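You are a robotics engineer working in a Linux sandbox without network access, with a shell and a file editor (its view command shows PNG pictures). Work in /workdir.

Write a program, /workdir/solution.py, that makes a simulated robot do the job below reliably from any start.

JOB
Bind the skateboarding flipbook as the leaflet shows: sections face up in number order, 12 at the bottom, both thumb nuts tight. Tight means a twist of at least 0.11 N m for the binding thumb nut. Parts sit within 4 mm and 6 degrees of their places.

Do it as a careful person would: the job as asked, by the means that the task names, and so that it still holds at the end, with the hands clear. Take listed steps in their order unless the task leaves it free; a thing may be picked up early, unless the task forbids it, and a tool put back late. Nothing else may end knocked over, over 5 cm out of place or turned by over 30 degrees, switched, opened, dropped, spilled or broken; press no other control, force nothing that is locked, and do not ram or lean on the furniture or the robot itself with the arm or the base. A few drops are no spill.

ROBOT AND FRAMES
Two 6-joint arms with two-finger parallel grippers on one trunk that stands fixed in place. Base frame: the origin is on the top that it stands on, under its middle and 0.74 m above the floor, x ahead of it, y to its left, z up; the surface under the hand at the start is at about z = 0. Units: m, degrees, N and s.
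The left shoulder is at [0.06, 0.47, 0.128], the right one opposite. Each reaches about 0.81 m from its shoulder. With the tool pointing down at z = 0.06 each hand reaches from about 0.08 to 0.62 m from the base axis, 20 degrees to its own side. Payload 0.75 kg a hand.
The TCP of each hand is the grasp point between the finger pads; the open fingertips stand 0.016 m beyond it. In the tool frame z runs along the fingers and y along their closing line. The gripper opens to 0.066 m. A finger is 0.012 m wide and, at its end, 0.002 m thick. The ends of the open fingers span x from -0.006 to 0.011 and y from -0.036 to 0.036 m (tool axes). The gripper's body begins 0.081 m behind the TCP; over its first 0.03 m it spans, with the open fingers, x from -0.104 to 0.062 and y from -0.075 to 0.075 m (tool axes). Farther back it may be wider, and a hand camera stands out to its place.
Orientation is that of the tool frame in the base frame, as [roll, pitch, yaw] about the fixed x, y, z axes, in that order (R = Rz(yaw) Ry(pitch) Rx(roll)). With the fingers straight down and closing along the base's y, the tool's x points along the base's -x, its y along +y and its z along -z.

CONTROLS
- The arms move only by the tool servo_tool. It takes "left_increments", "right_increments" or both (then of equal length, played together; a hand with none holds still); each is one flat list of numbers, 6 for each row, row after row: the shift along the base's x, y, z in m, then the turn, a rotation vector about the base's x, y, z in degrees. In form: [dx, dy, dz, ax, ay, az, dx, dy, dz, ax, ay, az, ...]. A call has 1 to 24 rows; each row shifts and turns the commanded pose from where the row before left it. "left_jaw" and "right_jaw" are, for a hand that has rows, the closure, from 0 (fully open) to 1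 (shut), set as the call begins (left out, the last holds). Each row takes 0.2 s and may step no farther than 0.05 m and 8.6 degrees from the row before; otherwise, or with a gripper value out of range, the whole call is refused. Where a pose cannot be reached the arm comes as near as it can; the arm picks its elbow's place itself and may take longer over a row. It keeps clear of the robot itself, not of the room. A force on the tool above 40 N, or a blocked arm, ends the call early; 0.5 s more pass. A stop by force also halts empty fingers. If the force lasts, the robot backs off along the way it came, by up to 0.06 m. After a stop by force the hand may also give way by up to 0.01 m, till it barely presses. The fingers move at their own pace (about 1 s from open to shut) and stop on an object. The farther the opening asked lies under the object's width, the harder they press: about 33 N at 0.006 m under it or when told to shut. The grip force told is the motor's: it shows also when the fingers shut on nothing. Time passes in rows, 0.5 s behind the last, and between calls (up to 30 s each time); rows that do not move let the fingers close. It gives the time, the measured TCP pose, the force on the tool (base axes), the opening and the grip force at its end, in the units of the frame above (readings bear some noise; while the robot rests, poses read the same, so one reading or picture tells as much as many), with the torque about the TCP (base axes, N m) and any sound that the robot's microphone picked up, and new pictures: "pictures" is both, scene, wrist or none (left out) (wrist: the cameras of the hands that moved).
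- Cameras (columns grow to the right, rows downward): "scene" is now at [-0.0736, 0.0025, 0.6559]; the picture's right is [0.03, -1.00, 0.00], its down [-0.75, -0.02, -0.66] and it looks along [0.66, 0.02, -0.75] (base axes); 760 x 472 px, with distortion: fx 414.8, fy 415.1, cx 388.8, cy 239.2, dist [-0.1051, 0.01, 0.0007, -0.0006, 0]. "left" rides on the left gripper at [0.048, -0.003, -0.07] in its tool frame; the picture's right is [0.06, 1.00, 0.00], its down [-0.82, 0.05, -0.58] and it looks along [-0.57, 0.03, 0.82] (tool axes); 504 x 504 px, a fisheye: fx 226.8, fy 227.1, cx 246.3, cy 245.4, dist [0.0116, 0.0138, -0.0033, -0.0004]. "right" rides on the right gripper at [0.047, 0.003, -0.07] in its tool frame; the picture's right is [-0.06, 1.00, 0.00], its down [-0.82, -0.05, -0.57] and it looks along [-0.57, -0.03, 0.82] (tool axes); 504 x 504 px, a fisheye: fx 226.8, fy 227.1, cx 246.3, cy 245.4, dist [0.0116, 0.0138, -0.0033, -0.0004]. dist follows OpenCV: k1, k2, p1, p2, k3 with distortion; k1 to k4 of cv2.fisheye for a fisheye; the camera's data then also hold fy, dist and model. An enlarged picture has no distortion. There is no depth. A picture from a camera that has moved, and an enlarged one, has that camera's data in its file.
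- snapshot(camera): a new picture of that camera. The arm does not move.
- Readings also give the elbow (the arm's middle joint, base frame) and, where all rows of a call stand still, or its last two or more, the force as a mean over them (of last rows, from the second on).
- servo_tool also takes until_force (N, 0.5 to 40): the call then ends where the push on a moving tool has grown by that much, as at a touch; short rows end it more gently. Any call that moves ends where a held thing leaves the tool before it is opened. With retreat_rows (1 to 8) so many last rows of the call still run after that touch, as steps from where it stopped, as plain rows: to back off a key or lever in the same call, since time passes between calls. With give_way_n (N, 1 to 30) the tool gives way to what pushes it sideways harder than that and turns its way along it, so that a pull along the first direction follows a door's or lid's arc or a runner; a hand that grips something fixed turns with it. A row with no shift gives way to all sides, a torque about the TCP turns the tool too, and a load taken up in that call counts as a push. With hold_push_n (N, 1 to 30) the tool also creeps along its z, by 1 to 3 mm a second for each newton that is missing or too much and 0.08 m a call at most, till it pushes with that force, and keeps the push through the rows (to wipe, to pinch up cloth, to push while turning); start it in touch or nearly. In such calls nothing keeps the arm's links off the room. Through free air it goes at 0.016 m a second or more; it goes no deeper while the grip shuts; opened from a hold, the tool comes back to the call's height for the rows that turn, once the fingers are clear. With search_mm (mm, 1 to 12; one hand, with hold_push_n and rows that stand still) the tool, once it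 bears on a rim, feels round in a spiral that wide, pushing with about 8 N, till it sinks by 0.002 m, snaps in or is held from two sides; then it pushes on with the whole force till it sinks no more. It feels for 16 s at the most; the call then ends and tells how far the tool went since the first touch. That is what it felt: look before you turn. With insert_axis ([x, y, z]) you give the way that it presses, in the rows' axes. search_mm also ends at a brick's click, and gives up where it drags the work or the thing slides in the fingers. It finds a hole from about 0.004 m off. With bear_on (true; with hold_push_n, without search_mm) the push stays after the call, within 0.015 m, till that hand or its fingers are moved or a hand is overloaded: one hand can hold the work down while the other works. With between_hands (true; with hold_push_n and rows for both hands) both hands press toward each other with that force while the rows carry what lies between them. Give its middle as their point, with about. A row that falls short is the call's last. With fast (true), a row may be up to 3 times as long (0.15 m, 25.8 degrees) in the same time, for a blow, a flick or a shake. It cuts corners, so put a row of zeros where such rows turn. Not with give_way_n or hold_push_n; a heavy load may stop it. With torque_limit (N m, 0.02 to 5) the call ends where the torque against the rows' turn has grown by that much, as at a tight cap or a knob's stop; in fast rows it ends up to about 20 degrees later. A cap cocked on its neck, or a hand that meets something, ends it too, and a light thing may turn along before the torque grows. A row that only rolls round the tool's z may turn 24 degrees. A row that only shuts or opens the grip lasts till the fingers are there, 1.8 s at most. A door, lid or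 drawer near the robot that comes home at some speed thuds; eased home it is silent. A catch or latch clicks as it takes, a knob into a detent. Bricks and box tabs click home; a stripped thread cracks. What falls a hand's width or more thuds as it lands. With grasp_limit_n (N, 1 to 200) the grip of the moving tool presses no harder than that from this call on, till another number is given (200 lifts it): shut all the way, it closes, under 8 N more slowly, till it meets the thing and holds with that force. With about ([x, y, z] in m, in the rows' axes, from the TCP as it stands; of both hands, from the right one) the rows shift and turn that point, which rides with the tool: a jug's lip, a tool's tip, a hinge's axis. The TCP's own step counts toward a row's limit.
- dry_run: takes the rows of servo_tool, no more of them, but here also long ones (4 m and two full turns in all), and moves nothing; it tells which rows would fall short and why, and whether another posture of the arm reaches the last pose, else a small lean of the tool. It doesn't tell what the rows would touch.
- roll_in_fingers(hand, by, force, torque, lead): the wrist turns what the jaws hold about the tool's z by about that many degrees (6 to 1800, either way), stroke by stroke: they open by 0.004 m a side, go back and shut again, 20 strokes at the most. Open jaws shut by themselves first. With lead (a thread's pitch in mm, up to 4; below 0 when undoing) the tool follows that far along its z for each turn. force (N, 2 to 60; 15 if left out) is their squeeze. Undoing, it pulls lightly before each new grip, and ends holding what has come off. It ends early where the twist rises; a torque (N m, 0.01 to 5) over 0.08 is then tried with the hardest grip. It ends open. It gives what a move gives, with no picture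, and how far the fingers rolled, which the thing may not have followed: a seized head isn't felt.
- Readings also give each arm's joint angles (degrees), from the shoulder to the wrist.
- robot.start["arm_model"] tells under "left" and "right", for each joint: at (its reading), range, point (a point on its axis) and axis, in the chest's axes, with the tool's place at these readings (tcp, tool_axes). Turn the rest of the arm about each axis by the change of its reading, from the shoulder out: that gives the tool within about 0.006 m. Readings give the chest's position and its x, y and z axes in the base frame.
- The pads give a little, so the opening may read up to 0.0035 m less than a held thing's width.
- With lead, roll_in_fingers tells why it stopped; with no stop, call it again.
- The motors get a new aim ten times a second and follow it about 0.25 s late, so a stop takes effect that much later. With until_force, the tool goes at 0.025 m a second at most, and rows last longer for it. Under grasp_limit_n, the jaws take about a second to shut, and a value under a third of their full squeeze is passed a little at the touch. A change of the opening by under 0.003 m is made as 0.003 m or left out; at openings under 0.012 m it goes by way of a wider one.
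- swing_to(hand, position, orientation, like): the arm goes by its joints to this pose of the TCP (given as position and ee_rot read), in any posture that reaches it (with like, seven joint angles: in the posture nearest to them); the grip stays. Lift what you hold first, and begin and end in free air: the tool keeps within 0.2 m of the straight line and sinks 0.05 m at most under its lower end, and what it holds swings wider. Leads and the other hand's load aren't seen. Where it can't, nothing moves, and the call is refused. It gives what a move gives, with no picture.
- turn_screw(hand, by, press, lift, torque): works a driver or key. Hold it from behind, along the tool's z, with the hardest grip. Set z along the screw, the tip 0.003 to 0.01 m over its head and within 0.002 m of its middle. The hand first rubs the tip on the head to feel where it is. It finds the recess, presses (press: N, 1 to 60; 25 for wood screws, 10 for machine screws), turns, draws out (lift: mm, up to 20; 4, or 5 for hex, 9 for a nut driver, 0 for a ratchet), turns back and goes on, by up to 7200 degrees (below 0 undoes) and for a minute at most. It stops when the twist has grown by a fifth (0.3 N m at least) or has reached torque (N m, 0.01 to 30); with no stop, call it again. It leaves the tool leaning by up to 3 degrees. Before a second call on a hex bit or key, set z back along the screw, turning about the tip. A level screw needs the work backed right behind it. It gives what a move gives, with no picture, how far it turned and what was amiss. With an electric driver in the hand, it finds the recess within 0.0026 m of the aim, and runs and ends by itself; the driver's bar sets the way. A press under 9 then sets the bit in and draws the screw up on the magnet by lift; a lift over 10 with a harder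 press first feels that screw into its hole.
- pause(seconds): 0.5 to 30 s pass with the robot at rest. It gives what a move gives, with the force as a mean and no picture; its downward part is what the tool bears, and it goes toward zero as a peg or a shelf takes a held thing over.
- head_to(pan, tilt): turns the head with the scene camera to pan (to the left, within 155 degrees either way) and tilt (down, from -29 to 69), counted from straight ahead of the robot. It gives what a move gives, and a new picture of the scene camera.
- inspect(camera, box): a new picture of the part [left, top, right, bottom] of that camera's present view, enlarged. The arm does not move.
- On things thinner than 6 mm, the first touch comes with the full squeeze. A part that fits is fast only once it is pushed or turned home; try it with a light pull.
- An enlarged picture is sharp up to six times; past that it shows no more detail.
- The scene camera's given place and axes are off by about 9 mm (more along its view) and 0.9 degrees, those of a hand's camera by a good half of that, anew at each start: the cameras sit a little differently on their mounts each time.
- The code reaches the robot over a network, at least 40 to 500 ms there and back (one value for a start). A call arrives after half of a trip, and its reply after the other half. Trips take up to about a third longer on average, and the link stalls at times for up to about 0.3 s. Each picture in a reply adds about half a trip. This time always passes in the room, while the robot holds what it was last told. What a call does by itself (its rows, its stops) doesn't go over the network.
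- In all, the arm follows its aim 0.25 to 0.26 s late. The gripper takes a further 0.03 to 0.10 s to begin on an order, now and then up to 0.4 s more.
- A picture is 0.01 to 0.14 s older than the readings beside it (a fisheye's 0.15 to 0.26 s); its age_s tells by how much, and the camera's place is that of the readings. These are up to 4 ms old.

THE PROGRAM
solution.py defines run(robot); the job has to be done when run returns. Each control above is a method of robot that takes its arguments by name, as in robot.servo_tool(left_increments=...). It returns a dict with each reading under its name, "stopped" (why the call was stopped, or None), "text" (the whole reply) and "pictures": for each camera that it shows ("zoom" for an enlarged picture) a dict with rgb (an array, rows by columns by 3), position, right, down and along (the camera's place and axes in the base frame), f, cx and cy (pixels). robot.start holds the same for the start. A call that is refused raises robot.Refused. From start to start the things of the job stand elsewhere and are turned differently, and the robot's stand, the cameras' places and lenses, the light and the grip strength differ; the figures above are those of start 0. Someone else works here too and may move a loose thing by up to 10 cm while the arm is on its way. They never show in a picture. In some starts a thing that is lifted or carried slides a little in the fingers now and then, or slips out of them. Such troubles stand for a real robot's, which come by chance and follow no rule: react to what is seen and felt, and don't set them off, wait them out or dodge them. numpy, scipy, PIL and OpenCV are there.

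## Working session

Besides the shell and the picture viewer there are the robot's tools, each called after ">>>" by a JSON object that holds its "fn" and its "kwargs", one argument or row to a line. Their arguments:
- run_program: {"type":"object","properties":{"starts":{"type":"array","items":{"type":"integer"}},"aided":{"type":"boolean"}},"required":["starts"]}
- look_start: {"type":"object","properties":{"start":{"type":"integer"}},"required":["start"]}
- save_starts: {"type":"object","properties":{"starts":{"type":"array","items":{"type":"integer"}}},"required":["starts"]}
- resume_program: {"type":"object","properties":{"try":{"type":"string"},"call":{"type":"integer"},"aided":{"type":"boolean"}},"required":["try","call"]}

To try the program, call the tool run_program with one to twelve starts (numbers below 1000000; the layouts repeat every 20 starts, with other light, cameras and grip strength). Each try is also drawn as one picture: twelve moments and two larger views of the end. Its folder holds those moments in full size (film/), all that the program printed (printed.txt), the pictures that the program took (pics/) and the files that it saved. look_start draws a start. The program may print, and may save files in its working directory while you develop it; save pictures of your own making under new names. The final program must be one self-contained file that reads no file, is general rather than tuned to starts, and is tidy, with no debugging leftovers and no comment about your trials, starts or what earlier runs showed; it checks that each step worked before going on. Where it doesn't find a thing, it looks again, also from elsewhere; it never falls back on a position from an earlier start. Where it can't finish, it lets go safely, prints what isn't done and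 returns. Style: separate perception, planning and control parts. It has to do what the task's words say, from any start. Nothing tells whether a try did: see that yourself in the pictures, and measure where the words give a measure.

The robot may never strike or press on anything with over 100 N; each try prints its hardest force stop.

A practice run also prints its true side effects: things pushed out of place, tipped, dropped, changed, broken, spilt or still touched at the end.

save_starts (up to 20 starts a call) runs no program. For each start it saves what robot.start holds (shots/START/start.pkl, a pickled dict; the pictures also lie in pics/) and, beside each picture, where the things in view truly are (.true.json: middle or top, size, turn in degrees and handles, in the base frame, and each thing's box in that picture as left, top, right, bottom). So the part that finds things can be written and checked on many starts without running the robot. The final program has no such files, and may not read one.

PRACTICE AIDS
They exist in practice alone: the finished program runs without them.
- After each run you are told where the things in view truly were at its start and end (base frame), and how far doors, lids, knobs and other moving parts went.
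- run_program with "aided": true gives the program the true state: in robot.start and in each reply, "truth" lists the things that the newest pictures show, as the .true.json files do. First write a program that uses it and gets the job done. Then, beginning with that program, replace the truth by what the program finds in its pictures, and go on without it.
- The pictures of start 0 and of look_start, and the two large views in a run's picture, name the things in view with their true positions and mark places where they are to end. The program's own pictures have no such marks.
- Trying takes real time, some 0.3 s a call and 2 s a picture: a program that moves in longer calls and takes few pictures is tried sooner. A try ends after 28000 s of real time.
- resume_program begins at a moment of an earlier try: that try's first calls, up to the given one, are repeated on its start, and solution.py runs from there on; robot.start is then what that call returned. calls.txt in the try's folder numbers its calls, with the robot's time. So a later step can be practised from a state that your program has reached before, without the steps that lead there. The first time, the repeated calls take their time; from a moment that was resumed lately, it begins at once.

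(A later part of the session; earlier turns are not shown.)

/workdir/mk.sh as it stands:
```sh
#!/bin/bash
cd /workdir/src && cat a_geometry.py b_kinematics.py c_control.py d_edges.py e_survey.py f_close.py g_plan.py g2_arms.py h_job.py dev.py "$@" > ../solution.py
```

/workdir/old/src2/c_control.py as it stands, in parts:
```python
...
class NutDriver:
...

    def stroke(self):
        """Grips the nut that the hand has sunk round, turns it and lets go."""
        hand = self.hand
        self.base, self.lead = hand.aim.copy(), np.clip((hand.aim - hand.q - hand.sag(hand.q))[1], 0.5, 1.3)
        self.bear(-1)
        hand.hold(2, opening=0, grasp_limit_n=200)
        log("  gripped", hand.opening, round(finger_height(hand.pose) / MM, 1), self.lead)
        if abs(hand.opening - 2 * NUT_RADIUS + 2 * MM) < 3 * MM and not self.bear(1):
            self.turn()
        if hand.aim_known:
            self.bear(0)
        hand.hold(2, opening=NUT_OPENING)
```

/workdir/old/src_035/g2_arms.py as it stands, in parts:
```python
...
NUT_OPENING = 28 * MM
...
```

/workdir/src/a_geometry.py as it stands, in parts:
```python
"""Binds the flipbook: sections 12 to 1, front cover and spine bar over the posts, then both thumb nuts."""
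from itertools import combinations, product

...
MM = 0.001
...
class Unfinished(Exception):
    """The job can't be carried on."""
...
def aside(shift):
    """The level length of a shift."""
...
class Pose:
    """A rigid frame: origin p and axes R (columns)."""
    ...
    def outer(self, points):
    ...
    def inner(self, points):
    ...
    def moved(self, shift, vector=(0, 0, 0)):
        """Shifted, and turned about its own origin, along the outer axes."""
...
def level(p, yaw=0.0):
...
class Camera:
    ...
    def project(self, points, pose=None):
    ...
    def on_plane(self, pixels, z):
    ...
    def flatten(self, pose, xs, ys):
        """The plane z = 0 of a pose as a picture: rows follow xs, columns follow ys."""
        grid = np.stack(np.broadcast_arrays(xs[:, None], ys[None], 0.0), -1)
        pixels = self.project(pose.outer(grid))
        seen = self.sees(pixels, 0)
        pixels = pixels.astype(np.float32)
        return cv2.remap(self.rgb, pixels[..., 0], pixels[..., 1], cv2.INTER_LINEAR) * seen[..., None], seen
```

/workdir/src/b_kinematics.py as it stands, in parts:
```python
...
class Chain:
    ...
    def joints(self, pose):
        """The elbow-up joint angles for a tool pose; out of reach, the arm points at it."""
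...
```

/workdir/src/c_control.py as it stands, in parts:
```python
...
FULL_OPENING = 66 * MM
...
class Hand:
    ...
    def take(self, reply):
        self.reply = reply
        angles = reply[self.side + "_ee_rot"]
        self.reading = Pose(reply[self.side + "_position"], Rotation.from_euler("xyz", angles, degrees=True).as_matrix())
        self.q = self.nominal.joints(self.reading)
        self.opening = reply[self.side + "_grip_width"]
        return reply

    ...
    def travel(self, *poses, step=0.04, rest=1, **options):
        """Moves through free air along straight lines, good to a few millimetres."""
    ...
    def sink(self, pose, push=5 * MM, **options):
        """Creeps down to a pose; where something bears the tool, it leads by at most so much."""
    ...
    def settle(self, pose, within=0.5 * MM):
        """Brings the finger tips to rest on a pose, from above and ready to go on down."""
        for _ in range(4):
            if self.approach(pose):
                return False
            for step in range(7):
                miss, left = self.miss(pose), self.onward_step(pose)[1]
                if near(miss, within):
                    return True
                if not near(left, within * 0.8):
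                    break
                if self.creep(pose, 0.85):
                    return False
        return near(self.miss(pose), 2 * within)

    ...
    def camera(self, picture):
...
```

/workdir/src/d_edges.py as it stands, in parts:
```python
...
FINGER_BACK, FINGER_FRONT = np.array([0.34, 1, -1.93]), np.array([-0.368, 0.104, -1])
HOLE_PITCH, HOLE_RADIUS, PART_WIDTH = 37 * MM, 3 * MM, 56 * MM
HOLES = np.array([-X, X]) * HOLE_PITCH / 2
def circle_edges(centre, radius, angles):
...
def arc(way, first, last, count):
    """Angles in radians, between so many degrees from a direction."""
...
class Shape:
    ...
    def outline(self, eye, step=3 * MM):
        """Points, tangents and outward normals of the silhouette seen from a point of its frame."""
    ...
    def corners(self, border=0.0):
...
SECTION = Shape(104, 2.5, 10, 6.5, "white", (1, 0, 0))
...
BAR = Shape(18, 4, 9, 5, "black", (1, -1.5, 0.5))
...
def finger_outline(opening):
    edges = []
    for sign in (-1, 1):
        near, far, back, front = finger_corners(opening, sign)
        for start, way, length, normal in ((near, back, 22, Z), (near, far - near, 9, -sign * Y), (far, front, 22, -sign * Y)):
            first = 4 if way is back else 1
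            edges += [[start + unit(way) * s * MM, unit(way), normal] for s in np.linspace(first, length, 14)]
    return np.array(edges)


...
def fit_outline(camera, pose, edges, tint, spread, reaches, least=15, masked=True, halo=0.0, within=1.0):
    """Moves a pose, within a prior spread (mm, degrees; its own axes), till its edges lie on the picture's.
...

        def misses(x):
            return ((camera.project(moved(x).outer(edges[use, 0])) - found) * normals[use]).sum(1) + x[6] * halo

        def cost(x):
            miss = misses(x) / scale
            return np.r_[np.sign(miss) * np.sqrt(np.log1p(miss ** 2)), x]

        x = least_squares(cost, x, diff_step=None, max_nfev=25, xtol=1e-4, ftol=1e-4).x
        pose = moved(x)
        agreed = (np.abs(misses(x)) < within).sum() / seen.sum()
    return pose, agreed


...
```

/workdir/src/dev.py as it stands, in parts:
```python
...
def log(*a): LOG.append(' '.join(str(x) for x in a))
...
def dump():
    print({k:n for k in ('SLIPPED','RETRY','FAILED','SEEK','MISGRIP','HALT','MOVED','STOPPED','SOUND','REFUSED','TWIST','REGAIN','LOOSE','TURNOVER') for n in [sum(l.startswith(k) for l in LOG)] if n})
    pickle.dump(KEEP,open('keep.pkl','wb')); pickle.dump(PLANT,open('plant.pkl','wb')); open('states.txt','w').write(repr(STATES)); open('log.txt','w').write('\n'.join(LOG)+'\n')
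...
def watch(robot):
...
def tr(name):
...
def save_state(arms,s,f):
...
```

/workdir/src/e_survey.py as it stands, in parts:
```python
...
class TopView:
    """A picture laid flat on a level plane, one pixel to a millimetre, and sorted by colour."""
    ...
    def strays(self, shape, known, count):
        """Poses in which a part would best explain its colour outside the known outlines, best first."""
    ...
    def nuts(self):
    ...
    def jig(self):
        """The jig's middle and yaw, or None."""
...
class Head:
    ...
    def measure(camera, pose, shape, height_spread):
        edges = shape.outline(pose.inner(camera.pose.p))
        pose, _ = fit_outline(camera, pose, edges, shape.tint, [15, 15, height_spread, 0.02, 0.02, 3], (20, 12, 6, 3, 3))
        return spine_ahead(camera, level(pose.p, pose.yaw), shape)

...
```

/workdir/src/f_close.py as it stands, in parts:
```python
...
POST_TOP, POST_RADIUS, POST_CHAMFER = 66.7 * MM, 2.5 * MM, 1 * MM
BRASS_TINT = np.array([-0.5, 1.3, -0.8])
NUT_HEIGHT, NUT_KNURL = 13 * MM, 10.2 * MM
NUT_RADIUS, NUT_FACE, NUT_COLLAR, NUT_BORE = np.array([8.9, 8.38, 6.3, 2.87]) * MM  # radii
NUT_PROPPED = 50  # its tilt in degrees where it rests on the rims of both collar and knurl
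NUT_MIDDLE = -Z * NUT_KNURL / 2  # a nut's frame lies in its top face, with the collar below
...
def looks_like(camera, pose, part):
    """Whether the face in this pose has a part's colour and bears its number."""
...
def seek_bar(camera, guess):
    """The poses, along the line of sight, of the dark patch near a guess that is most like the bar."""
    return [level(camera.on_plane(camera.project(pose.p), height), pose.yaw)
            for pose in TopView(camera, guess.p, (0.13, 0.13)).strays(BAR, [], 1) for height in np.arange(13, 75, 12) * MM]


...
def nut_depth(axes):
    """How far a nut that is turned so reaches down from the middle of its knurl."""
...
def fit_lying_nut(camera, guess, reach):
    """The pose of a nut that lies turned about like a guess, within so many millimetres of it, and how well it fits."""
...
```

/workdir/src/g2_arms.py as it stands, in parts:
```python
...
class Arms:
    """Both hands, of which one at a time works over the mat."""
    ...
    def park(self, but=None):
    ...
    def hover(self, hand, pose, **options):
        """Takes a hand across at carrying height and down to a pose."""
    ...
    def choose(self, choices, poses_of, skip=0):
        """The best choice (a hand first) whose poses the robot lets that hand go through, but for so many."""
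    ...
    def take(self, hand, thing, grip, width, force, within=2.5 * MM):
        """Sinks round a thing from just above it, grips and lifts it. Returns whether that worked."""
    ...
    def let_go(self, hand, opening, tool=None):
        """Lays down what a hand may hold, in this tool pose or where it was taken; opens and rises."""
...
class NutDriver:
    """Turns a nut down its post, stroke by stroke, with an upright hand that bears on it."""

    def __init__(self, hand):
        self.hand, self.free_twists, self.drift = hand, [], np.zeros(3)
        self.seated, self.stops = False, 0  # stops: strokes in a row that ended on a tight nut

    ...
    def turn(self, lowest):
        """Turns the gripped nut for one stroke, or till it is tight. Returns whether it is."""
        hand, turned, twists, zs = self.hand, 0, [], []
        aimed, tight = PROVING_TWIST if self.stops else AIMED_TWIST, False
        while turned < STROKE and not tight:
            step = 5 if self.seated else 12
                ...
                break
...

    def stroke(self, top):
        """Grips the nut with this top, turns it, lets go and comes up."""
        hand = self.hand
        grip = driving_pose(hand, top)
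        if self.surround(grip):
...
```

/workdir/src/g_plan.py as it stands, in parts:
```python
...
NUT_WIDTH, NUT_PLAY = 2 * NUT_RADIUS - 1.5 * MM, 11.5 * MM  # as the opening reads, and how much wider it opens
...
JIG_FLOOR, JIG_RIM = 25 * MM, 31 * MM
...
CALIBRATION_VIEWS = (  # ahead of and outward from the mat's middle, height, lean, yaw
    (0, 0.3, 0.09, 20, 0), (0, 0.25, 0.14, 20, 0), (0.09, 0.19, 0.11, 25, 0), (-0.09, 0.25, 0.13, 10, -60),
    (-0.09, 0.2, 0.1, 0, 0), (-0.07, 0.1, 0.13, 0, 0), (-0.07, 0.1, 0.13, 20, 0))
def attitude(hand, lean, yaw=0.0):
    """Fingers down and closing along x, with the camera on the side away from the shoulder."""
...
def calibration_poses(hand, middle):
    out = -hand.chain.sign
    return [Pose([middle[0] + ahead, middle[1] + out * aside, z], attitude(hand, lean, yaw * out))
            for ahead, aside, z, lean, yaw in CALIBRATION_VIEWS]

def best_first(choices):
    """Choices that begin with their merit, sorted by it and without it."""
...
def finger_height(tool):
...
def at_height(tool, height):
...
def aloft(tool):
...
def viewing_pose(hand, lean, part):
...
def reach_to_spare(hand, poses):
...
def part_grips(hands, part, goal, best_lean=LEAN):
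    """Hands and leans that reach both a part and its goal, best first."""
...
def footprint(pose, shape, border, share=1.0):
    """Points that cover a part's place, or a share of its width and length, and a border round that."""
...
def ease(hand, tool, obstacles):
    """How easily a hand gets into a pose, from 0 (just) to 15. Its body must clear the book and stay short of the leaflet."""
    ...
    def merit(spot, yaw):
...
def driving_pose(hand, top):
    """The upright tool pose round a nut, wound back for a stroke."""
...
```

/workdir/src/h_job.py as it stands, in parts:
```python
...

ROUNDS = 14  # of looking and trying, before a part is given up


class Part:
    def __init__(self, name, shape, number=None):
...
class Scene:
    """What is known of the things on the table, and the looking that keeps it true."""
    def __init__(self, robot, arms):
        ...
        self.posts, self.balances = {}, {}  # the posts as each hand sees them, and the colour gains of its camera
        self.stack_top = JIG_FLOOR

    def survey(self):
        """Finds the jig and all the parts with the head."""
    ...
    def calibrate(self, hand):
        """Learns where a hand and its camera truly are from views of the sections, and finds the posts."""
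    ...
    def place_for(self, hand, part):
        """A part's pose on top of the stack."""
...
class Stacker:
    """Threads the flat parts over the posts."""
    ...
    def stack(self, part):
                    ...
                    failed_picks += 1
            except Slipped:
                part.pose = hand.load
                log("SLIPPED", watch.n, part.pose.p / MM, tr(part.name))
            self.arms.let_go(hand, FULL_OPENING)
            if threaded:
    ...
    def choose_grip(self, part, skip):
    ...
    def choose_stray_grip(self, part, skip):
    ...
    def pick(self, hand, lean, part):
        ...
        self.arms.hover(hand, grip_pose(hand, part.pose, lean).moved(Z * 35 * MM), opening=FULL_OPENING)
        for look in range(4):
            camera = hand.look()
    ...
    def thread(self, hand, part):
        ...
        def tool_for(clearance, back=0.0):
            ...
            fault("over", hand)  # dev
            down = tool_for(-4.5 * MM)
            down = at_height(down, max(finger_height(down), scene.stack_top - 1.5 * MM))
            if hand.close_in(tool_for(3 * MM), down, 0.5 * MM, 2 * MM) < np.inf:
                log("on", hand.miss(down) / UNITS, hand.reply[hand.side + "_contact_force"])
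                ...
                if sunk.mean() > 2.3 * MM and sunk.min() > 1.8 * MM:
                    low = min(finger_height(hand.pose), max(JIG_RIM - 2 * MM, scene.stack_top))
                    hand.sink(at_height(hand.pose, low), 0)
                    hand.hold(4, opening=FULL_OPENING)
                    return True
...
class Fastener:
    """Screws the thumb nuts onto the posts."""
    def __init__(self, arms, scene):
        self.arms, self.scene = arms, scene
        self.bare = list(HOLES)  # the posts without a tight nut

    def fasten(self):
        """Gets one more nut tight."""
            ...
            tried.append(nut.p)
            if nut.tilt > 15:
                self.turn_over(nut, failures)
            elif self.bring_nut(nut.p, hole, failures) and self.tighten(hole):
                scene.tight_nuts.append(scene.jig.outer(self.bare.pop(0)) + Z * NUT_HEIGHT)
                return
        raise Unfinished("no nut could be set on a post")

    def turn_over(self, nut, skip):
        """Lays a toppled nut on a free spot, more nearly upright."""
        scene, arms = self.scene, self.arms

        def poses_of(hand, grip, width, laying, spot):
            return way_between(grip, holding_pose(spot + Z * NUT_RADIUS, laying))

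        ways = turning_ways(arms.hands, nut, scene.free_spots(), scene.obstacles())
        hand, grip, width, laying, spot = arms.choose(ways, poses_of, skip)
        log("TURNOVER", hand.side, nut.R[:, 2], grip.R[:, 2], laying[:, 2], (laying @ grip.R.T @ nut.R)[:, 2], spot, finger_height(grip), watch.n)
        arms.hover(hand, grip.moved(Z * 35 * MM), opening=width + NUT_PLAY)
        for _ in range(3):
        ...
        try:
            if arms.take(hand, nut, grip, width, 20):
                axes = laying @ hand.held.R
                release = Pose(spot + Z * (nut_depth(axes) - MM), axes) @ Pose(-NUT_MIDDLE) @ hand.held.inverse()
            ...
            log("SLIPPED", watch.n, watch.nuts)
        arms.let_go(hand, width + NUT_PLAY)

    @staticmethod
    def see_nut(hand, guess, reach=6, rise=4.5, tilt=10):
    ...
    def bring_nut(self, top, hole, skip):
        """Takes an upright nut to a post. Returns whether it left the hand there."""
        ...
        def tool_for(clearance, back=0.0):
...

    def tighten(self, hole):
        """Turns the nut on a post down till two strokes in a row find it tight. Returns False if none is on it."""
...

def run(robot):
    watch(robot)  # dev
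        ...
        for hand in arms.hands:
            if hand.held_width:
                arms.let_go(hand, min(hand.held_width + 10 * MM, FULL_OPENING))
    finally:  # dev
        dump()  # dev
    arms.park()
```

```bash
cd /workdir && python - <<'EOF'
def sub(f,a,b,n=1):
    s=open('src/'+f).read(); assert s.count(a)==n,(f,a,s.count(a)); open('src/'+f,'w').write(s.replace(a,b))
# stack top as this hand sees it
sub('h_job.py','''            down = tool_for(-4.5 * MM)
            down = at_height(down, max(finger_height(down), scene.stack_top - 1.5 * MM))
''','''            down, stack_top = tool_for(-4.5 * MM), scene.place_for(hand, part).p[2] - shape.thickness
            down = at_height(down, max(finger_height(down), stack_top - 1.5 * MM))
''')
sub('h_job.py','''                    low = min(finger_height(hand.pose), max(JIG_RIM - 2 * MM, scene.stack_top))
                    hand.sink(at_height(hand.pose, low), 0)
''','''                    low = stack_top + max(0, JIG_RIM - 2 * MM - scene.stack_top)
                    hand.sink(at_height(hand.pose, min(finger_height(hand.pose), low)), 0)
''')
# second pass over the first nut
sub('h_job.py','''        self.bare = list(HOLES)  # the posts without a tight nut
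''','''        self.bare = list(HOLES)  # the posts without a tight nut
        self.drivers = []  # of the tight ones
''')
sub('h_job.py','''            if nut.tilt > 15:
                self.turn_over(nut, failures)
            elif self.bring_nut(nut.p, hole, failures) and self.tighten(hole):
                scene.tight_nuts.append(scene.jig.outer(self.bare.pop(0)) + Z * NUT_HEIGHT)
                return
        raise Unfinished("no nut could be set on a post")
''','''            if nut.tilt > 15:
                self.turn_over(nut, failures)
            elif self.bring_nut(nut.p, hole, failures):
                driver = self.driver_for(hole)
                if self.tighten(driver):
                    self.drivers.append(driver)
                    scene.tight_nuts.append(scene.jig.outer(self.bare.pop(0)) + Z * NUT_HEIGHT)
                    return
        raise Unfinished("no nut could be set on a post")

    def retighten(self):
        """Tries the first nut again, now that the second one presses on the stack too."""
        driver = self.drivers[0]
        driver.stops = 1
        log("RETIGHTEN")
        if not self.tighten(driver):
            raise Unfinished("the first nut isn't to be seen on its post")
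''')
s=open('src/h_job.py').read()
i=s.index('    def tighten(self, hole):'); j=s.index('def run(robot):')
s=s[:i]+'''    def driver_for(self, hole):
        """A driver with the hand that best reaches a post."""
        tops = {hand: posts.outer(hole) + Z * NUT_HEIGHT for hand, posts in self.scene.posts.items()}

        def poses_of(hand):
            grip = driving_pose(hand, tops[hand])
            return [aloft(grip), grip.moved(-Z * 5 * MM)]

        hand, = self.arms.choose(best_first((reach_to_spare(hand, poses_of(hand)), hand) for hand in tops), poses_of)
        return NutDriver(hand, tops[hand])

    def tighten(self, driver):
        """Turns the nut on a post down till two strokes in a row find it tight. Returns False if none is on it."""
        hand, tops, unseen = driver.hand, [], 0
        self.arms.hover(hand, driving_pose(hand, driver.top).moved(Z * 22 * MM), opening=NUT_OPENING)
        for _ in range(MOST_STROKES):
            nut = self.see_nut(hand, level(driver.top))
            unseen = unseen + 1 if nut is None else 0
            if unseen > 2:
                return False
            if nut is None:
                hand.travel(driving_pose(hand, driver.top).moved((Z * 22 + (-1) ** unseen * 6) * MM), rest=2)
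                continue
            if not tops and nut.tilt > 2 and aside(nut.p - driver.top) > 2.5 * MM:  # the thread hasn't caught it
                log("LOOSE", nut.p - driver.top, nut.tilt, watch.nuts)
                self.scene.nuts.insert(0, nut.p)
                return False
            if driver.stops > 1 and nut.tilt < 2.5:
                log("TWIST", watch.nuts, tr("spine bar"))
                return True
            if nut.tilt < 2.5 or not tops:
                tops.append(nut.p)
            driver.top = np.r_[np.median(tops[-5:], 0)[:2], np.median(tops[-3:], 0)[2]]
            driver.stroke()
        raise Unfinished("a nut doesn't come tight")


def run(robot):
    watch(robot)  # dev
    arms = Arms(robot)
    scene = Scene(robot, arms)
    stacker, fastener = Stacker(arms, scene), Fastener(arms, scene)
    try:
        scene.survey()
        for hand in arms.hands:
            scene.calibrate(hand)
        while scene.loose:
            save_state(arms, scene, fastener)  # dev
            stacker.stack(scene.loose[0])
        while fastener.bare:
            save_state(arms, scene, fastener)  # dev
            fastener.fasten()
        fastener.retighten()
    except Exception as error:  # whatever it is, the hands still have to let go and get clear
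        import traceback; log(traceback.format_exc())  # dev
        undone = [part.name for part in scene.loose] + ["thumb nut"] * len(fastener.bare)
        print(f"Stopped: {error}. Not done: {', '.join(undone) or 'the last check of the first nut'}.")
        for hand in arms.hands:
            arms.let_go(hand, min(hand.opening + 10 * MM, FULL_OPENING))
    finally:  # dev
        dump()  # dev
    arms.park()
'''
s=s.replace('''ROUNDS = 14  # of looking and trying, before a part is given up
''','''ROUNDS = 14  # of looking and trying, before a part is given up
MOST_STROKES = 45
''')
open('src/h_job.py','w').write(s)
sub('g2_arms.py','''    def __init__(self, hand):
        self.hand, self.free_twists, self.drift = hand, [], np.zeros(3)
''','''    def __init__(self, hand, top):
        self.hand, self.top = hand, top  # of the nut
        self.free_twists, self.drift = [], np.zeros(3)
''')
sub('g2_arms.py','''    def stroke(self, top):
        """Grips the nut with this top, turns it, lets go and comes up."""
        hand = self.hand
''','''    def stroke(self):
        """Grips the nut, turns it, lets go and comes up."""
        hand, top = self.hand, self.top
''')
sub('g2_arms.py','''        hand, turned, twists, zs = self.hand, 0, [], []
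''','''        hand, turned, twists = self.hand, 0, []
        zs = []  # dev
''')
sub('g2_arms.py','''        try:
            if hand.held_width:
                tool = tool or self.origins[hand]
                self.hover(hand, tool.moved(Z * 30 * MM))
                hand.settle(tool.moved(Z * 10 * MM), 1.2 * MM)
                hand.sink(tool, 0)
        except Slipped:
            log("SLIPPED while laying down")
''','''        if hand.held_width:
            tool = tool or self.origins[hand]
            with suppress(Slipped):
                self.hover(hand, tool.moved(Z * 30 * MM))
                hand.settle(tool.moved(Z * 10 * MM), 1.2 * MM)
                hand.sink(tool, 0)
''')
sub('h_job.py','''        try:
            if arms.take(hand, nut, grip, width, 20):''','''        with suppress(Slipped):
            if arms.take(hand, nut, grip, width, 20):''')
sub('h_job.py','''                return
        except Slipped:
            log("SLIPPED", watch.n, watch.nuts)
        arms.let_go(hand, width + NUT_PLAY)''','''                return
        arms.let_go(hand, width + NUT_PLAY)''')
sub('a_geometry.py','from itertools import','from contextlib import suppress\nfrom itertools import')
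sub('dev.py',"'TURNOVER')","'TURNOVER','Traceback')")
EOF
cat > strip.py <<'EOF'
import re,ast,sys
files='a_geometry b_kinematics c_control d_edges e_survey f_close g_plan g2_arms h_job'.split()
out=[]
for f in files:
    for l in open(f'/workdir/src/{f}.py').read().rstrip('\n').split('\n')+['','']:
        if re.match(r'\s*(log|keep)\(',l) or l.endswith('# dev'): continue
        out.append(l)
s='\n'.join(out).rstrip('\n')+'\n'
s=re.sub(r'\n{4,}','\n\n\n',s)
t=ast.parse(s)
open('/workdir/final.py','w').write(s)
import builtins,collections
names=collections.Counter(n.id for n in ast.walk(t) if isinstance(n,ast.Name) and isinstance(n.ctx,ast.Load))
attrs=collections.Counter(n.attr for n in ast.walk(t) if isinstance(n,ast.Attribute) and isinstance(n.ctx,ast.Load))
stored={n.id for n in ast.walk(t) if isinstance(n,ast.Name) and isinstance(n.ctx,ast.Store)}|{n.name for n in ast.walk(t) if isinstance(n,(ast.FunctionDef,ast.ClassDef))}|{a.arg for n in ast.walk(t) if isinstance(n,ast.arguments) for a in n.args+[x for x in (n.vararg,n.kwarg) if x]}|{(a.asname or a.name) for n in ast.walk(t) if isinstance(n,(ast.Import,ast.ImportFrom)) for a in n.names}|{n.name for n in ast.walk(t) if isinstance(n,ast.ExceptHandler)}
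print('undefined',[n for n in names if n not in stored and not hasattr(builtins,n)])
print('unused',[n for n in stored if n and not names[n] and not attrs[n] and not n.startswith('_')])
print('unused attrs',{n.attr for n in ast.walk(t) if isinstance(n,ast.Attribute) and isinstance(n.ctx,ast.Store) and not attrs[n.attr]})
for fn in ast.walk(t):
    if isinstance(fn,ast.FunctionDef):
        st={n.id for n in ast.walk(fn) if isinstance(n,ast.Name) and isinstance(n.ctx,ast.Store)}; ld={n.id for n in ast.walk(fn) if isinstance(n,ast.Name) and isinstance(n.ctx,ast.Load)}
        if st-ld-{'_'}: print('local unused',fn.name,st-ld-{'_'})
L=s.split('\n'); print(len(L),'lines;',sum(len(l)>120 for l in L),'over 120')
EOF
python strip.py; awk 'length>120{print NR": "$0}' final.py
```

```text
undefined []
unused ['run']
unused attrs set()
local unused settle {'step'}
local unused pick {'look'}
1958 lines; 30 over 120
256:         self.reading = Pose(reply[self.side + "_position"], Rotation.from_euler("xyz", angles, degrees=True).as_matrix())
476:         return self.middle + np.array([X + Y, X - Y, -X - Y, Y - X]) * (np.array([PART_WIDTH, self.length, 0]) / 2 + border)
483:         edges = np.vstack([circle_edges(hole, HOLE_RADIUS, np.linspace(0, 2 * np.pi, 16, endpoint=False)) for hole in HOLES])
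504:         for start, way, length, normal in ((near, back, 22, Z), (near, far - near, 9, -sign * Y), (far, front, 22, -sign * Y)):
610:     fitted, agreed = fit_outline(camera, pivot, np.vstack(edges), SECTION.tint, [15] * 3 + [4] * 3, (24, 16, 10, 6, 3, 3), 35)
626:     fitted, agreed = fit_outline(camera, guess, edges, np.array([0, -1.0, 0]), [3] * 3 + [0.6] * 3, (8, 4, 3), 12, False)
744:             beyond = (np.abs(level(0 * Z, yaw).inner(places))[:, :2] - [PART_WIDTH / 2, shape.length / 2]).max(1).reshape(141, 141).T
746:             scores.append(cv2.filter2D(weight, -1, face / face.sum()) - cv2.filter2D(weight.clip(0), -1, border / border.sum()))
836:         pose, _ = fit_outline(camera, pose, edges, shape.tint, [15, 15, height_spread, 0.02, 0.02, 3], (20, 12, 6, 3, 3))
844:         height, rise_x, rise_y = least_squares(lambda x: (terms @ x - points[:, 2]) / MM, [middle[2], 0, 0], loss="soft_l1").x
883:     edges = np.vstack([circle_edges(place - Z * POST_CHAMFER, POST_RADIUS, arc(way, -100, 100, 21)) for place, way in zip(places, away)])
885:     pose, agreed = fit_outline(camera, pose, edges, BRASS_TINT, spread, (1.2 * scale, 0.6 * scale, 0.6 * scale), 4, halo=1.5)
937:     return agreed > 0.7 and aside(pose.outer(HOLES) - place.outer(HOLES)).max() < 4 * MM and looks_like(camera, pose, part)
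964:             for pose in TopView(camera, guess.p, (0.13, 0.13)).strays(BAR, [], 1) for height in np.arange(13, 75, 12) * MM]
974:         centre, agreed = fit_outline(camera, centre if tilt > 1 else level(centre.p, centre.yaw), edges, None, [4, 4, 6, tilt, tilt, 5],
1019:     flanks = [[side[0] - Z * depth * MM, Z, Z] for side in circle_edges(0 * Z, NUT_RADIUS, arc(eye, -90, 90, 2)) for depth in (2, 4, 6, 8)]
1059:     """The pose of a nut near a point, on one of these heights: upright, upside down, on its side or propped. Or None."""
1060:     turns = [np.eye(3), turn(X * 180)] + [turn(Z * yaw) @ turn(X * tilt) for tilt in (NUT_PROPPED, 90) for yaw in range(0, 360, 15)]
1061:     fits = [fit_lying_nut(camera, Pose(camera.on_plane(camera.project(middle), floor + nut_depth(axes)), axes) @ Pose(-NUT_MIDDLE), 14)
1154:             merits[hand, lean] = min(spare, 8) - 0.1 * abs(lean - best_lean) - 5 * np.linalg.norm(part.p - hand.chain.shoulder)
1208:     finger = np.c_[across * (10 + 0.55 * back) - 1.5 - 0.37 * back, outward * (2 + 0.52 * back), 15 - back] * MM + Y * opening / 2
1213:     """How easily a hand gets into a pose, from 0 (just) to 15. Its body must clear the book and stay short of the leaflet."""
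1228:         choices.append((ease(hand, tool, obstacles) + min(sight, 18) - 10 * aside(top - hand.chain.shoulder), hand, tool))
1253:         return min(ease(hand, tool, obstacles) for tool in tools) - 10 * abs(spot[1]) + 0.01 * hand.chain.joints(tools[1])[4]
1255:     return max(((merit(spot, yaw), spot, yaw) for spot, yaw in product(spots, range(0, 360, 30))), key=lambda place: place[0])
1259:     """Tool poses round a toppled nut that leave the open fingers room, each with its merit and the nut's width in it."""
1544:         return book + [part.pose.outer(part.shape.corners(3 * MM)) for part in self.loose if part.pose and part is not but]
1550:         points += [footprint(self.jig.moved(Z * (z - POST_TOP)), SECTION, border) for z, border in ((JIG_RIM, 10 * MM), (self.stack_top, 0))]
1567:                 hand, lean = self.arms.choose(part_grips(self.arms.hands, above, above), lambda *grip: [viewing_pose(*grip, above)])
1654:             hand, *grip = self.choose_grip(part, failed_picks) if at_home else self.choose_stray_grip(part, failed_picks)
```

```bash
cd /workdir && python - <<'EOF'
import glob
files=[f'src/{f}.py' for f in 'a_geometry b_kinematics c_control d_edges e_survey f_close g_plan g2_arms h_job'.split()]
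S={f:open(f).read() for f in files}
def sub(a,b):
    hit=[f for f in files if a in S[f]]; assert len(hit)==1 and S[hit[0]].count(a)==1,(a,hit); S[hit[0]]=S[hit[0]].replace(a,b)
sub('''        angles = reply[self.side + "_ee_rot"]
        self.reading = Pose(reply[self.side + "_position"], Rotation.from_euler("xyz", angles, degrees=True).as_matrix())
''','''        axes = Rotation.from_euler("xyz", reply[self.side + "_ee_rot"], degrees=True).as_matrix()
        self.reading = Pose(reply[self.side + "_position"], axes)
''')
sub('''        return self.middle + np.array([X + Y, X - Y, -X - Y, Y - X]) * (np.array([PART_WIDTH, self.length, 0]) / 2 + border)
''','''        half = np.array([PART_WIDTH, self.length, 0]) / 2 + border
        return self.middle + np.array([X + Y, X - Y, -X - Y, Y - X]) * half
''')
sub('''        edges = np.vstack([circle_edges(hole, HOLE_RADIUS, np.linspace(0, 2 * np.pi, 16, endpoint=False)) for hole in HOLES])
''','''        edges = np.vstack([circle_edges(hole, HOLE_RADIUS, arc(X, 0, 337.5, 16)) for hole in HOLES])
''')
sub('''        for start, way, length, normal in ((near, back, 22, Z), (near, far - near, 9, -sign * Y), (far, front, 22, -sign * Y)):
            first = 4 if way is back else 1
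''','''        sides = (near, back, 4, 22, Z), (near, far - near, 1, 9, -sign * Y), (far, front, 1, 22, -sign * Y)
        for start, way, first, last, normal in sides:
''')
sub("for s in np.linspace(first, length, 14)]","for s in np.linspace(first, last, 14)]")
sub('''    fitted, agreed = fit_outline(camera, pivot, np.vstack(edges), SECTION.tint, [15] * 3 + [4] * 3, (24, 16, 10, 6, 3, 3), 35)
''','''    fitted, agreed = fit_outline(camera, pivot, np.vstack(edges), SECTION.tint,
                                 [15] * 3 + [4] * 3, (24, 16, 10, 6, 3, 3), 35)
''')
sub('''    fitted, agreed = fit_outline(camera, guess, edges, np.array([0, -1.0, 0]), [3] * 3 + [0.6] * 3, (8, 4, 3), 12, False)
''','''    fitted, agreed = fit_outline(camera, guess, edges, FINGER_TINT, [3] * 3 + [0.6] * 3, (8, 4, 3), 12, False)
''')
sub('''HOLE_PITCH, HOLE_RADIUS, PART_WIDTH =''','''FINGER_TINT = np.array([0, -1.0, 0])
HOLE_PITCH, HOLE_RADIUS, PART_WIDTH =''')
sub('''            beyond = (np.abs(level(0 * Z, yaw).inner(places))[:, :2] - [PART_WIDTH / 2, shape.length / 2]).max(1).reshape(141, 141).T
''','''            beyond = np.abs(level(0 * Z, yaw).inner(places))[:, :2] - [PART_WIDTH / 2, shape.length / 2]
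            beyond = beyond.max(1).reshape(141, 141).T
''')
sub('''            scores.append(cv2.filter2D(weight, -1, face / face.sum()) - cv2.filter2D(weight.clip(0), -1, border / border.sum()))
''','''            scores.append(cv2.filter2D(weight, -1, face / face.sum())
                          - cv2.filter2D(weight.clip(0), -1, border / border.sum()))
''')
sub('''        edges = shape.outline(pose.inner(camera.pose.p))
        pose, _ = fit_outline(camera, pose, edges, shape.tint, [15, 15, height_spread, 0.02, 0.02, 3], (20, 12, 6, 3, 3))
''','''        edges, spread = shape.outline(pose.inner(camera.pose.p)), [15, 15, height_spread, 0.02, 0.02, 3]
        pose, _ = fit_outline(camera, pose, edges, shape.tint, spread, (20, 12, 6, 3, 3))
''')
sub('''        height, rise_x, rise_y = least_squares(lambda x: (terms @ x - points[:, 2]) / MM, [middle[2], 0, 0], loss="soft_l1").x
''','''        fit = least_squares(lambda x: (terms @ x - points[:, 2]) / MM, [middle[2], 0, 0], loss="soft_l1")
        height, rise_x, rise_y = fit.x
''')
sub('''    edges = np.vstack([circle_edges(place - Z * POST_CHAMFER, POST_RADIUS, arc(way, -100, 100, 21)) for place, way in zip(places, away)])
    scale = camera.f[0] * MM / np.linalg.norm(away[0])
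    pose, agreed = fit_outline(camera, pose, edges, BRASS_TINT, spread, (1.2 * scale, 0.6 * scale, 0.6 * scale), 4, halo=1.5)
''','''    edges = np.vstack([circle_edges(place - Z * POST_CHAMFER, POST_RADIUS, arc(way, -100, 100, 21))
                       for place, way in zip(places, away)])
    reaches = np.array([1.2, 0.6, 0.6]) * camera.f[0] * MM / np.linalg.norm(away[0])
    pose, agreed = fit_outline(camera, pose, edges, BRASS_TINT, spread, reaches, 4, halo=1.5)
''')
sub('''    return agreed > 0.7 and aside(pose.outer(HOLES) - place.outer(HOLES)).max() < 4 * MM and looks_like(camera, pose, part)
''','''    miss = aside(pose.outer(HOLES) - place.outer(HOLES)).max()
    return agreed > 0.7 and miss < 4 * MM and looks_like(camera, pose, part)
''')
sub('''    return [level(camera.on_plane(camera.project(pose.p), height), pose.yaw)
            for pose in TopView(camera, guess.p, (0.13, 0.13)).strays(BAR, [], 1) for height in np.arange(13, 75, 12) * MM]
''','''    patches = TopView(camera, guess.p, (0.13, 0.13)).strays(BAR, [], 1)
    return [level(camera.on_plane(camera.project(pose.p), height), pose.yaw)
            for pose, height in product(patches, np.arange(13, 75, 12) * MM)]
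''')
sub('''        centre, agreed = fit_outline(camera, centre if tilt > 1 else level(centre.p, centre.yaw), edges, None, [4, 4, 6, tilt, tilt, 5],
''','''        centre = centre if tilt > 1 else level(centre.p, centre.yaw)
        centre, agreed = fit_outline(camera, centre, edges, None, [4, 4, 6, tilt, tilt, 5],
''')
sub('''    flanks = [[side[0] - Z * depth * MM, Z, Z] for side in circle_edges(0 * Z, NUT_RADIUS, arc(eye, -90, 90, 2)) for depth in (2, 4, 6, 8)]
''','''    sides = circle_edges(0 * Z, NUT_RADIUS, arc(eye, -90, 90, 2))[:, 0]
    flanks = [[side - Z * depth * MM, Z, Z] for side, depth in product(sides, (2, 4, 6, 8))]
''')
sub('''    """The pose of a nut near a point, on one of these heights: upright, upside down, on its side or propped. Or None."""
    turns = [np.eye(3), turn(X * 180)] + [turn(Z * yaw) @ turn(X * tilt) for tilt in (NUT_PROPPED, 90) for yaw in range(0, 360, 15)]
    fits = [fit_lying_nut(camera, Pose(camera.on_plane(camera.project(middle), floor + nut_depth(axes)), axes) @ Pose(-NUT_MIDDLE), 14)
            for floor, axes in product(floors, turns)]
''','''    """The pose of a nut near a point, on one of these heights: upright, upside down, lying or propped. Or None."""
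    turns = [np.eye(3), turn(X * 180)]
    turns += [turn(Z * yaw) @ turn(X * tilt) for tilt, yaw in product((NUT_PROPPED, 90), range(0, 360, 15))]
    centres = [Pose(camera.on_plane(camera.project(middle), floor + nut_depth(axes)), axes)
               for floor, axes in product(floors, turns)]
    fits = [fit_lying_nut(camera, centre @ Pose(-NUT_MIDDLE), 14) for centre in centres]
''')
sub('''            merits[hand, lean] = min(spare, 8) - 0.1 * abs(lean - best_lean) - 5 * np.linalg.norm(part.p - hand.chain.shoulder)
''','''            distance = np.linalg.norm(part.p - hand.chain.shoulder)
            merits[hand, lean] = min(spare, 8) - 0.1 * abs(lean - best_lean) - 5 * distance
''')
sub('''    finger = np.c_[across * (10 + 0.55 * back) - 1.5 - 0.37 * back, outward * (2 + 0.52 * back), 15 - back] * MM + Y * opening / 2
''','''    x, y = across * (10 + 0.55 * back) - 1.5 - 0.37 * back, outward * (2 + 0.52 * back)
    finger = np.c_[x, y, 15 - back] * MM + Y * opening / 2
''')
sub('''    """How easily a hand gets into a pose, from 0 (just) to 15. Its body must clear the book and stay short of the leaflet."""
''','''    """How easily a hand gets into a pose, from 0 (just) to 15, with its body clear of the book and the leaflet."""
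''')
sub('''        choices.append((ease(hand, tool, obstacles) + min(sight, 18) - 10 * aside(top - hand.chain.shoulder), hand, tool))
''','''        merit = ease(hand, tool, obstacles) + min(sight, 18) - 10 * aside(top - hand.chain.shoulder)
        choices.append((merit, hand, tool))
''')
sub('''        return min(ease(hand, tool, obstacles) for tool in tools) - 10 * abs(spot[1]) + 0.01 * hand.chain.joints(tools[1])[4]

    return max(((merit(spot, yaw), spot, yaw) for spot, yaw in product(spots, range(0, 360, 30))), key=lambda place: place[0])
''','''        spare = min(ease(hand, tool, obstacles) for tool in tools)
        return spare - 10 * abs(spot[1]) + 0.01 * hand.chain.joints(tools[1])[4]

    places = [(merit(spot, yaw), spot, yaw) for spot, yaw in product(spots, range(0, 360, 30))]
    return max(places, key=lambda place: place[0])
''')
sub('''    """Tool poses round a toppled nut that leave the open fingers room, each with its merit and the nut's width in it."""
''','''    """Tool poses round a toppled nut that leave the open fingers room, each with its merit and the nut's width."""
''')
sub('''        return book + [part.pose.outer(part.shape.corners(3 * MM)) for part in self.loose if part.pose and part is not but]
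''','''        others = [part for part in self.loose if part.pose and part is not but]
        return book + [part.pose.outer(part.shape.corners(3 * MM)) for part in others]
''')
sub('''        points += [footprint(self.jig.moved(Z * (z - POST_TOP)), SECTION, border) for z, border in ((JIG_RIM, 10 * MM), (self.stack_top, 0))]
''','''        points += [footprint(self.jig.moved(Z * (z - POST_TOP)), SECTION, border)
                   for z, border in ((JIG_RIM, 10 * MM), (self.stack_top, 0))]
''')
sub('''            try:
                hand, lean = self.arms.choose(part_grips(self.arms.hands, above, above), lambda *grip: [viewing_pose(*grip, above)])
''','''            grips = part_grips(self.arms.hands, above, above)
            try:
                hand, lean = self.arms.choose(grips, lambda *grip: [viewing_pose(*grip, above)])
''')
sub('''            hand, *grip = self.choose_grip(part, failed_picks) if at_home else self.choose_stray_grip(part, failed_picks)
''','''            hand, *grip = (self.choose_grip if at_home else self.choose_stray_grip)(part, failed_picks)
''')
sub("            for step in range(7):","            for _ in range(7):")
sub("        for look in range(4):","        for _ in range(4):")
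sub('''        grid = np.stack(np.broadcast_arrays(xs[:, None], ys[None], 0.0), -1)
        pixels = self.project(pose.outer(grid))
''','''        points = np.stack(np.broadcast_arrays(xs[:, None], ys[None], 0.0), -1)
        pixels = self.project(pose.outer(points))
''')
sub('''    return [Pose([middle[0] + ahead, middle[1] + out * aside, z], attitude(hand, lean, yaw * out))
            for ahead, aside, z, lean, yaw in CALIBRATION_VIEWS]''','''    return [Pose([middle[0] + ahead, middle[1] + out * outward, z], attitude(hand, lean, yaw * out))
            for ahead, outward, z, lean, yaw in CALIBRATION_VIEWS]''')
sub("x = least_squares(cost, x, diff_step=None, max_nfev=25","x = least_squares(cost, x, max_nfev=25")
sub('''        self.stack_top = JIG_FLOOR
''','''        self.stack_top = JIG_FLOOR
''')
sub('''        for hand in arms.hands:
            scene.calibrate(hand)''','''        for hand in arms.hands:
            scene.calibrate(hand)''')
for f in files: open(f,'w').write(S[f])
EOF
python strip.py; awk 'length>120{print NR": "$0}' final.py; grep -n "^# ---" final.py; cat src/x2.py
```

```text
undefined []
unused ['run']
unused attrs set()
1979 lines; 0 over 120
23:# ---------------------------------------------------------------- geometry
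153:# ---------------------------------------------------------------- kinematics
223:# ---------------------------------------------------------------- control
436:# ---------------------------------------------------------------- perception: outlines
650:# ---------------------------------------------------------------- perception: finding things
859:# ---------------------------------------------------------------- perception: close views
1080:# ---------------------------------------------------------------- planning
1326:# ---------------------------------------------------------------- control: taking, laying down, screwing
1454:# ---------------------------------------------------------------- the job
def run(robot):
    import traceback
    watch(robot)
    arms = Arms(robot); scene = Scene(robot, arms); stacker = Stacker(arms, scene); fastener = Fastener(arms, scene)
    rng=np.random.default_rng(int(robot.start['left_position'][0]*1e4)+int(robot.start['right_position'][2]*1e4))
    f=None
    try:
        scene.survey()
        for hand in arms.hands: scene.calibrate(hand)
        hit={int(rng.integers(1,11)):int(rng.choice([3,4,4,5,5])),int(rng.integers(12,14)):int(rng.integers(1,6))}
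        for i in range(14):
            part=scene.loose[0]; way=(scene.jig.p-part.pose.p)*[1,1,0]/MM; f=None
            if i in hit: f=[("lift",),("carry",),("carry",way*.3,[0,0,0]),("carry",way*rng.uniform(.5,.9),[0,0,0]),("beside",),("over",)][hit[i]]
            FAULTS[:]=[f] if f else []
            save_state(arms, scene, fastener)
            t=watch.n
            stacker.stack(part)
            if f or watch.n-t>55: print(part.name,f and f[0],hit.get(i),'ok',watch.n-t)
        for i in range(2):
            way=(scene.jig.p-scene.nuts[0])*[1,1,0]/MM
            k=int(rng.integers(0,3)); f=[("nut carry",),("nut carry",way*rng.uniform(.2,.8),[0,0,0]),("nut beside",)][k] if i==1 else None
            FAULTS[:]=[f] if f else []
            save_state(arms, scene, fastener); t=watch.n
            fastener.fasten(); print('nut',f and k,'ok',watch.n-t)
    except Exception as e:
        print('FAIL',f,repr(e)); log(traceback.format_exc())
    dump()
    arms.park()
```

```bash
cd /workdir && ./mk.sh && python -c "import solution, final" && cp -r src old/src_044
```

```text
(no output)
```

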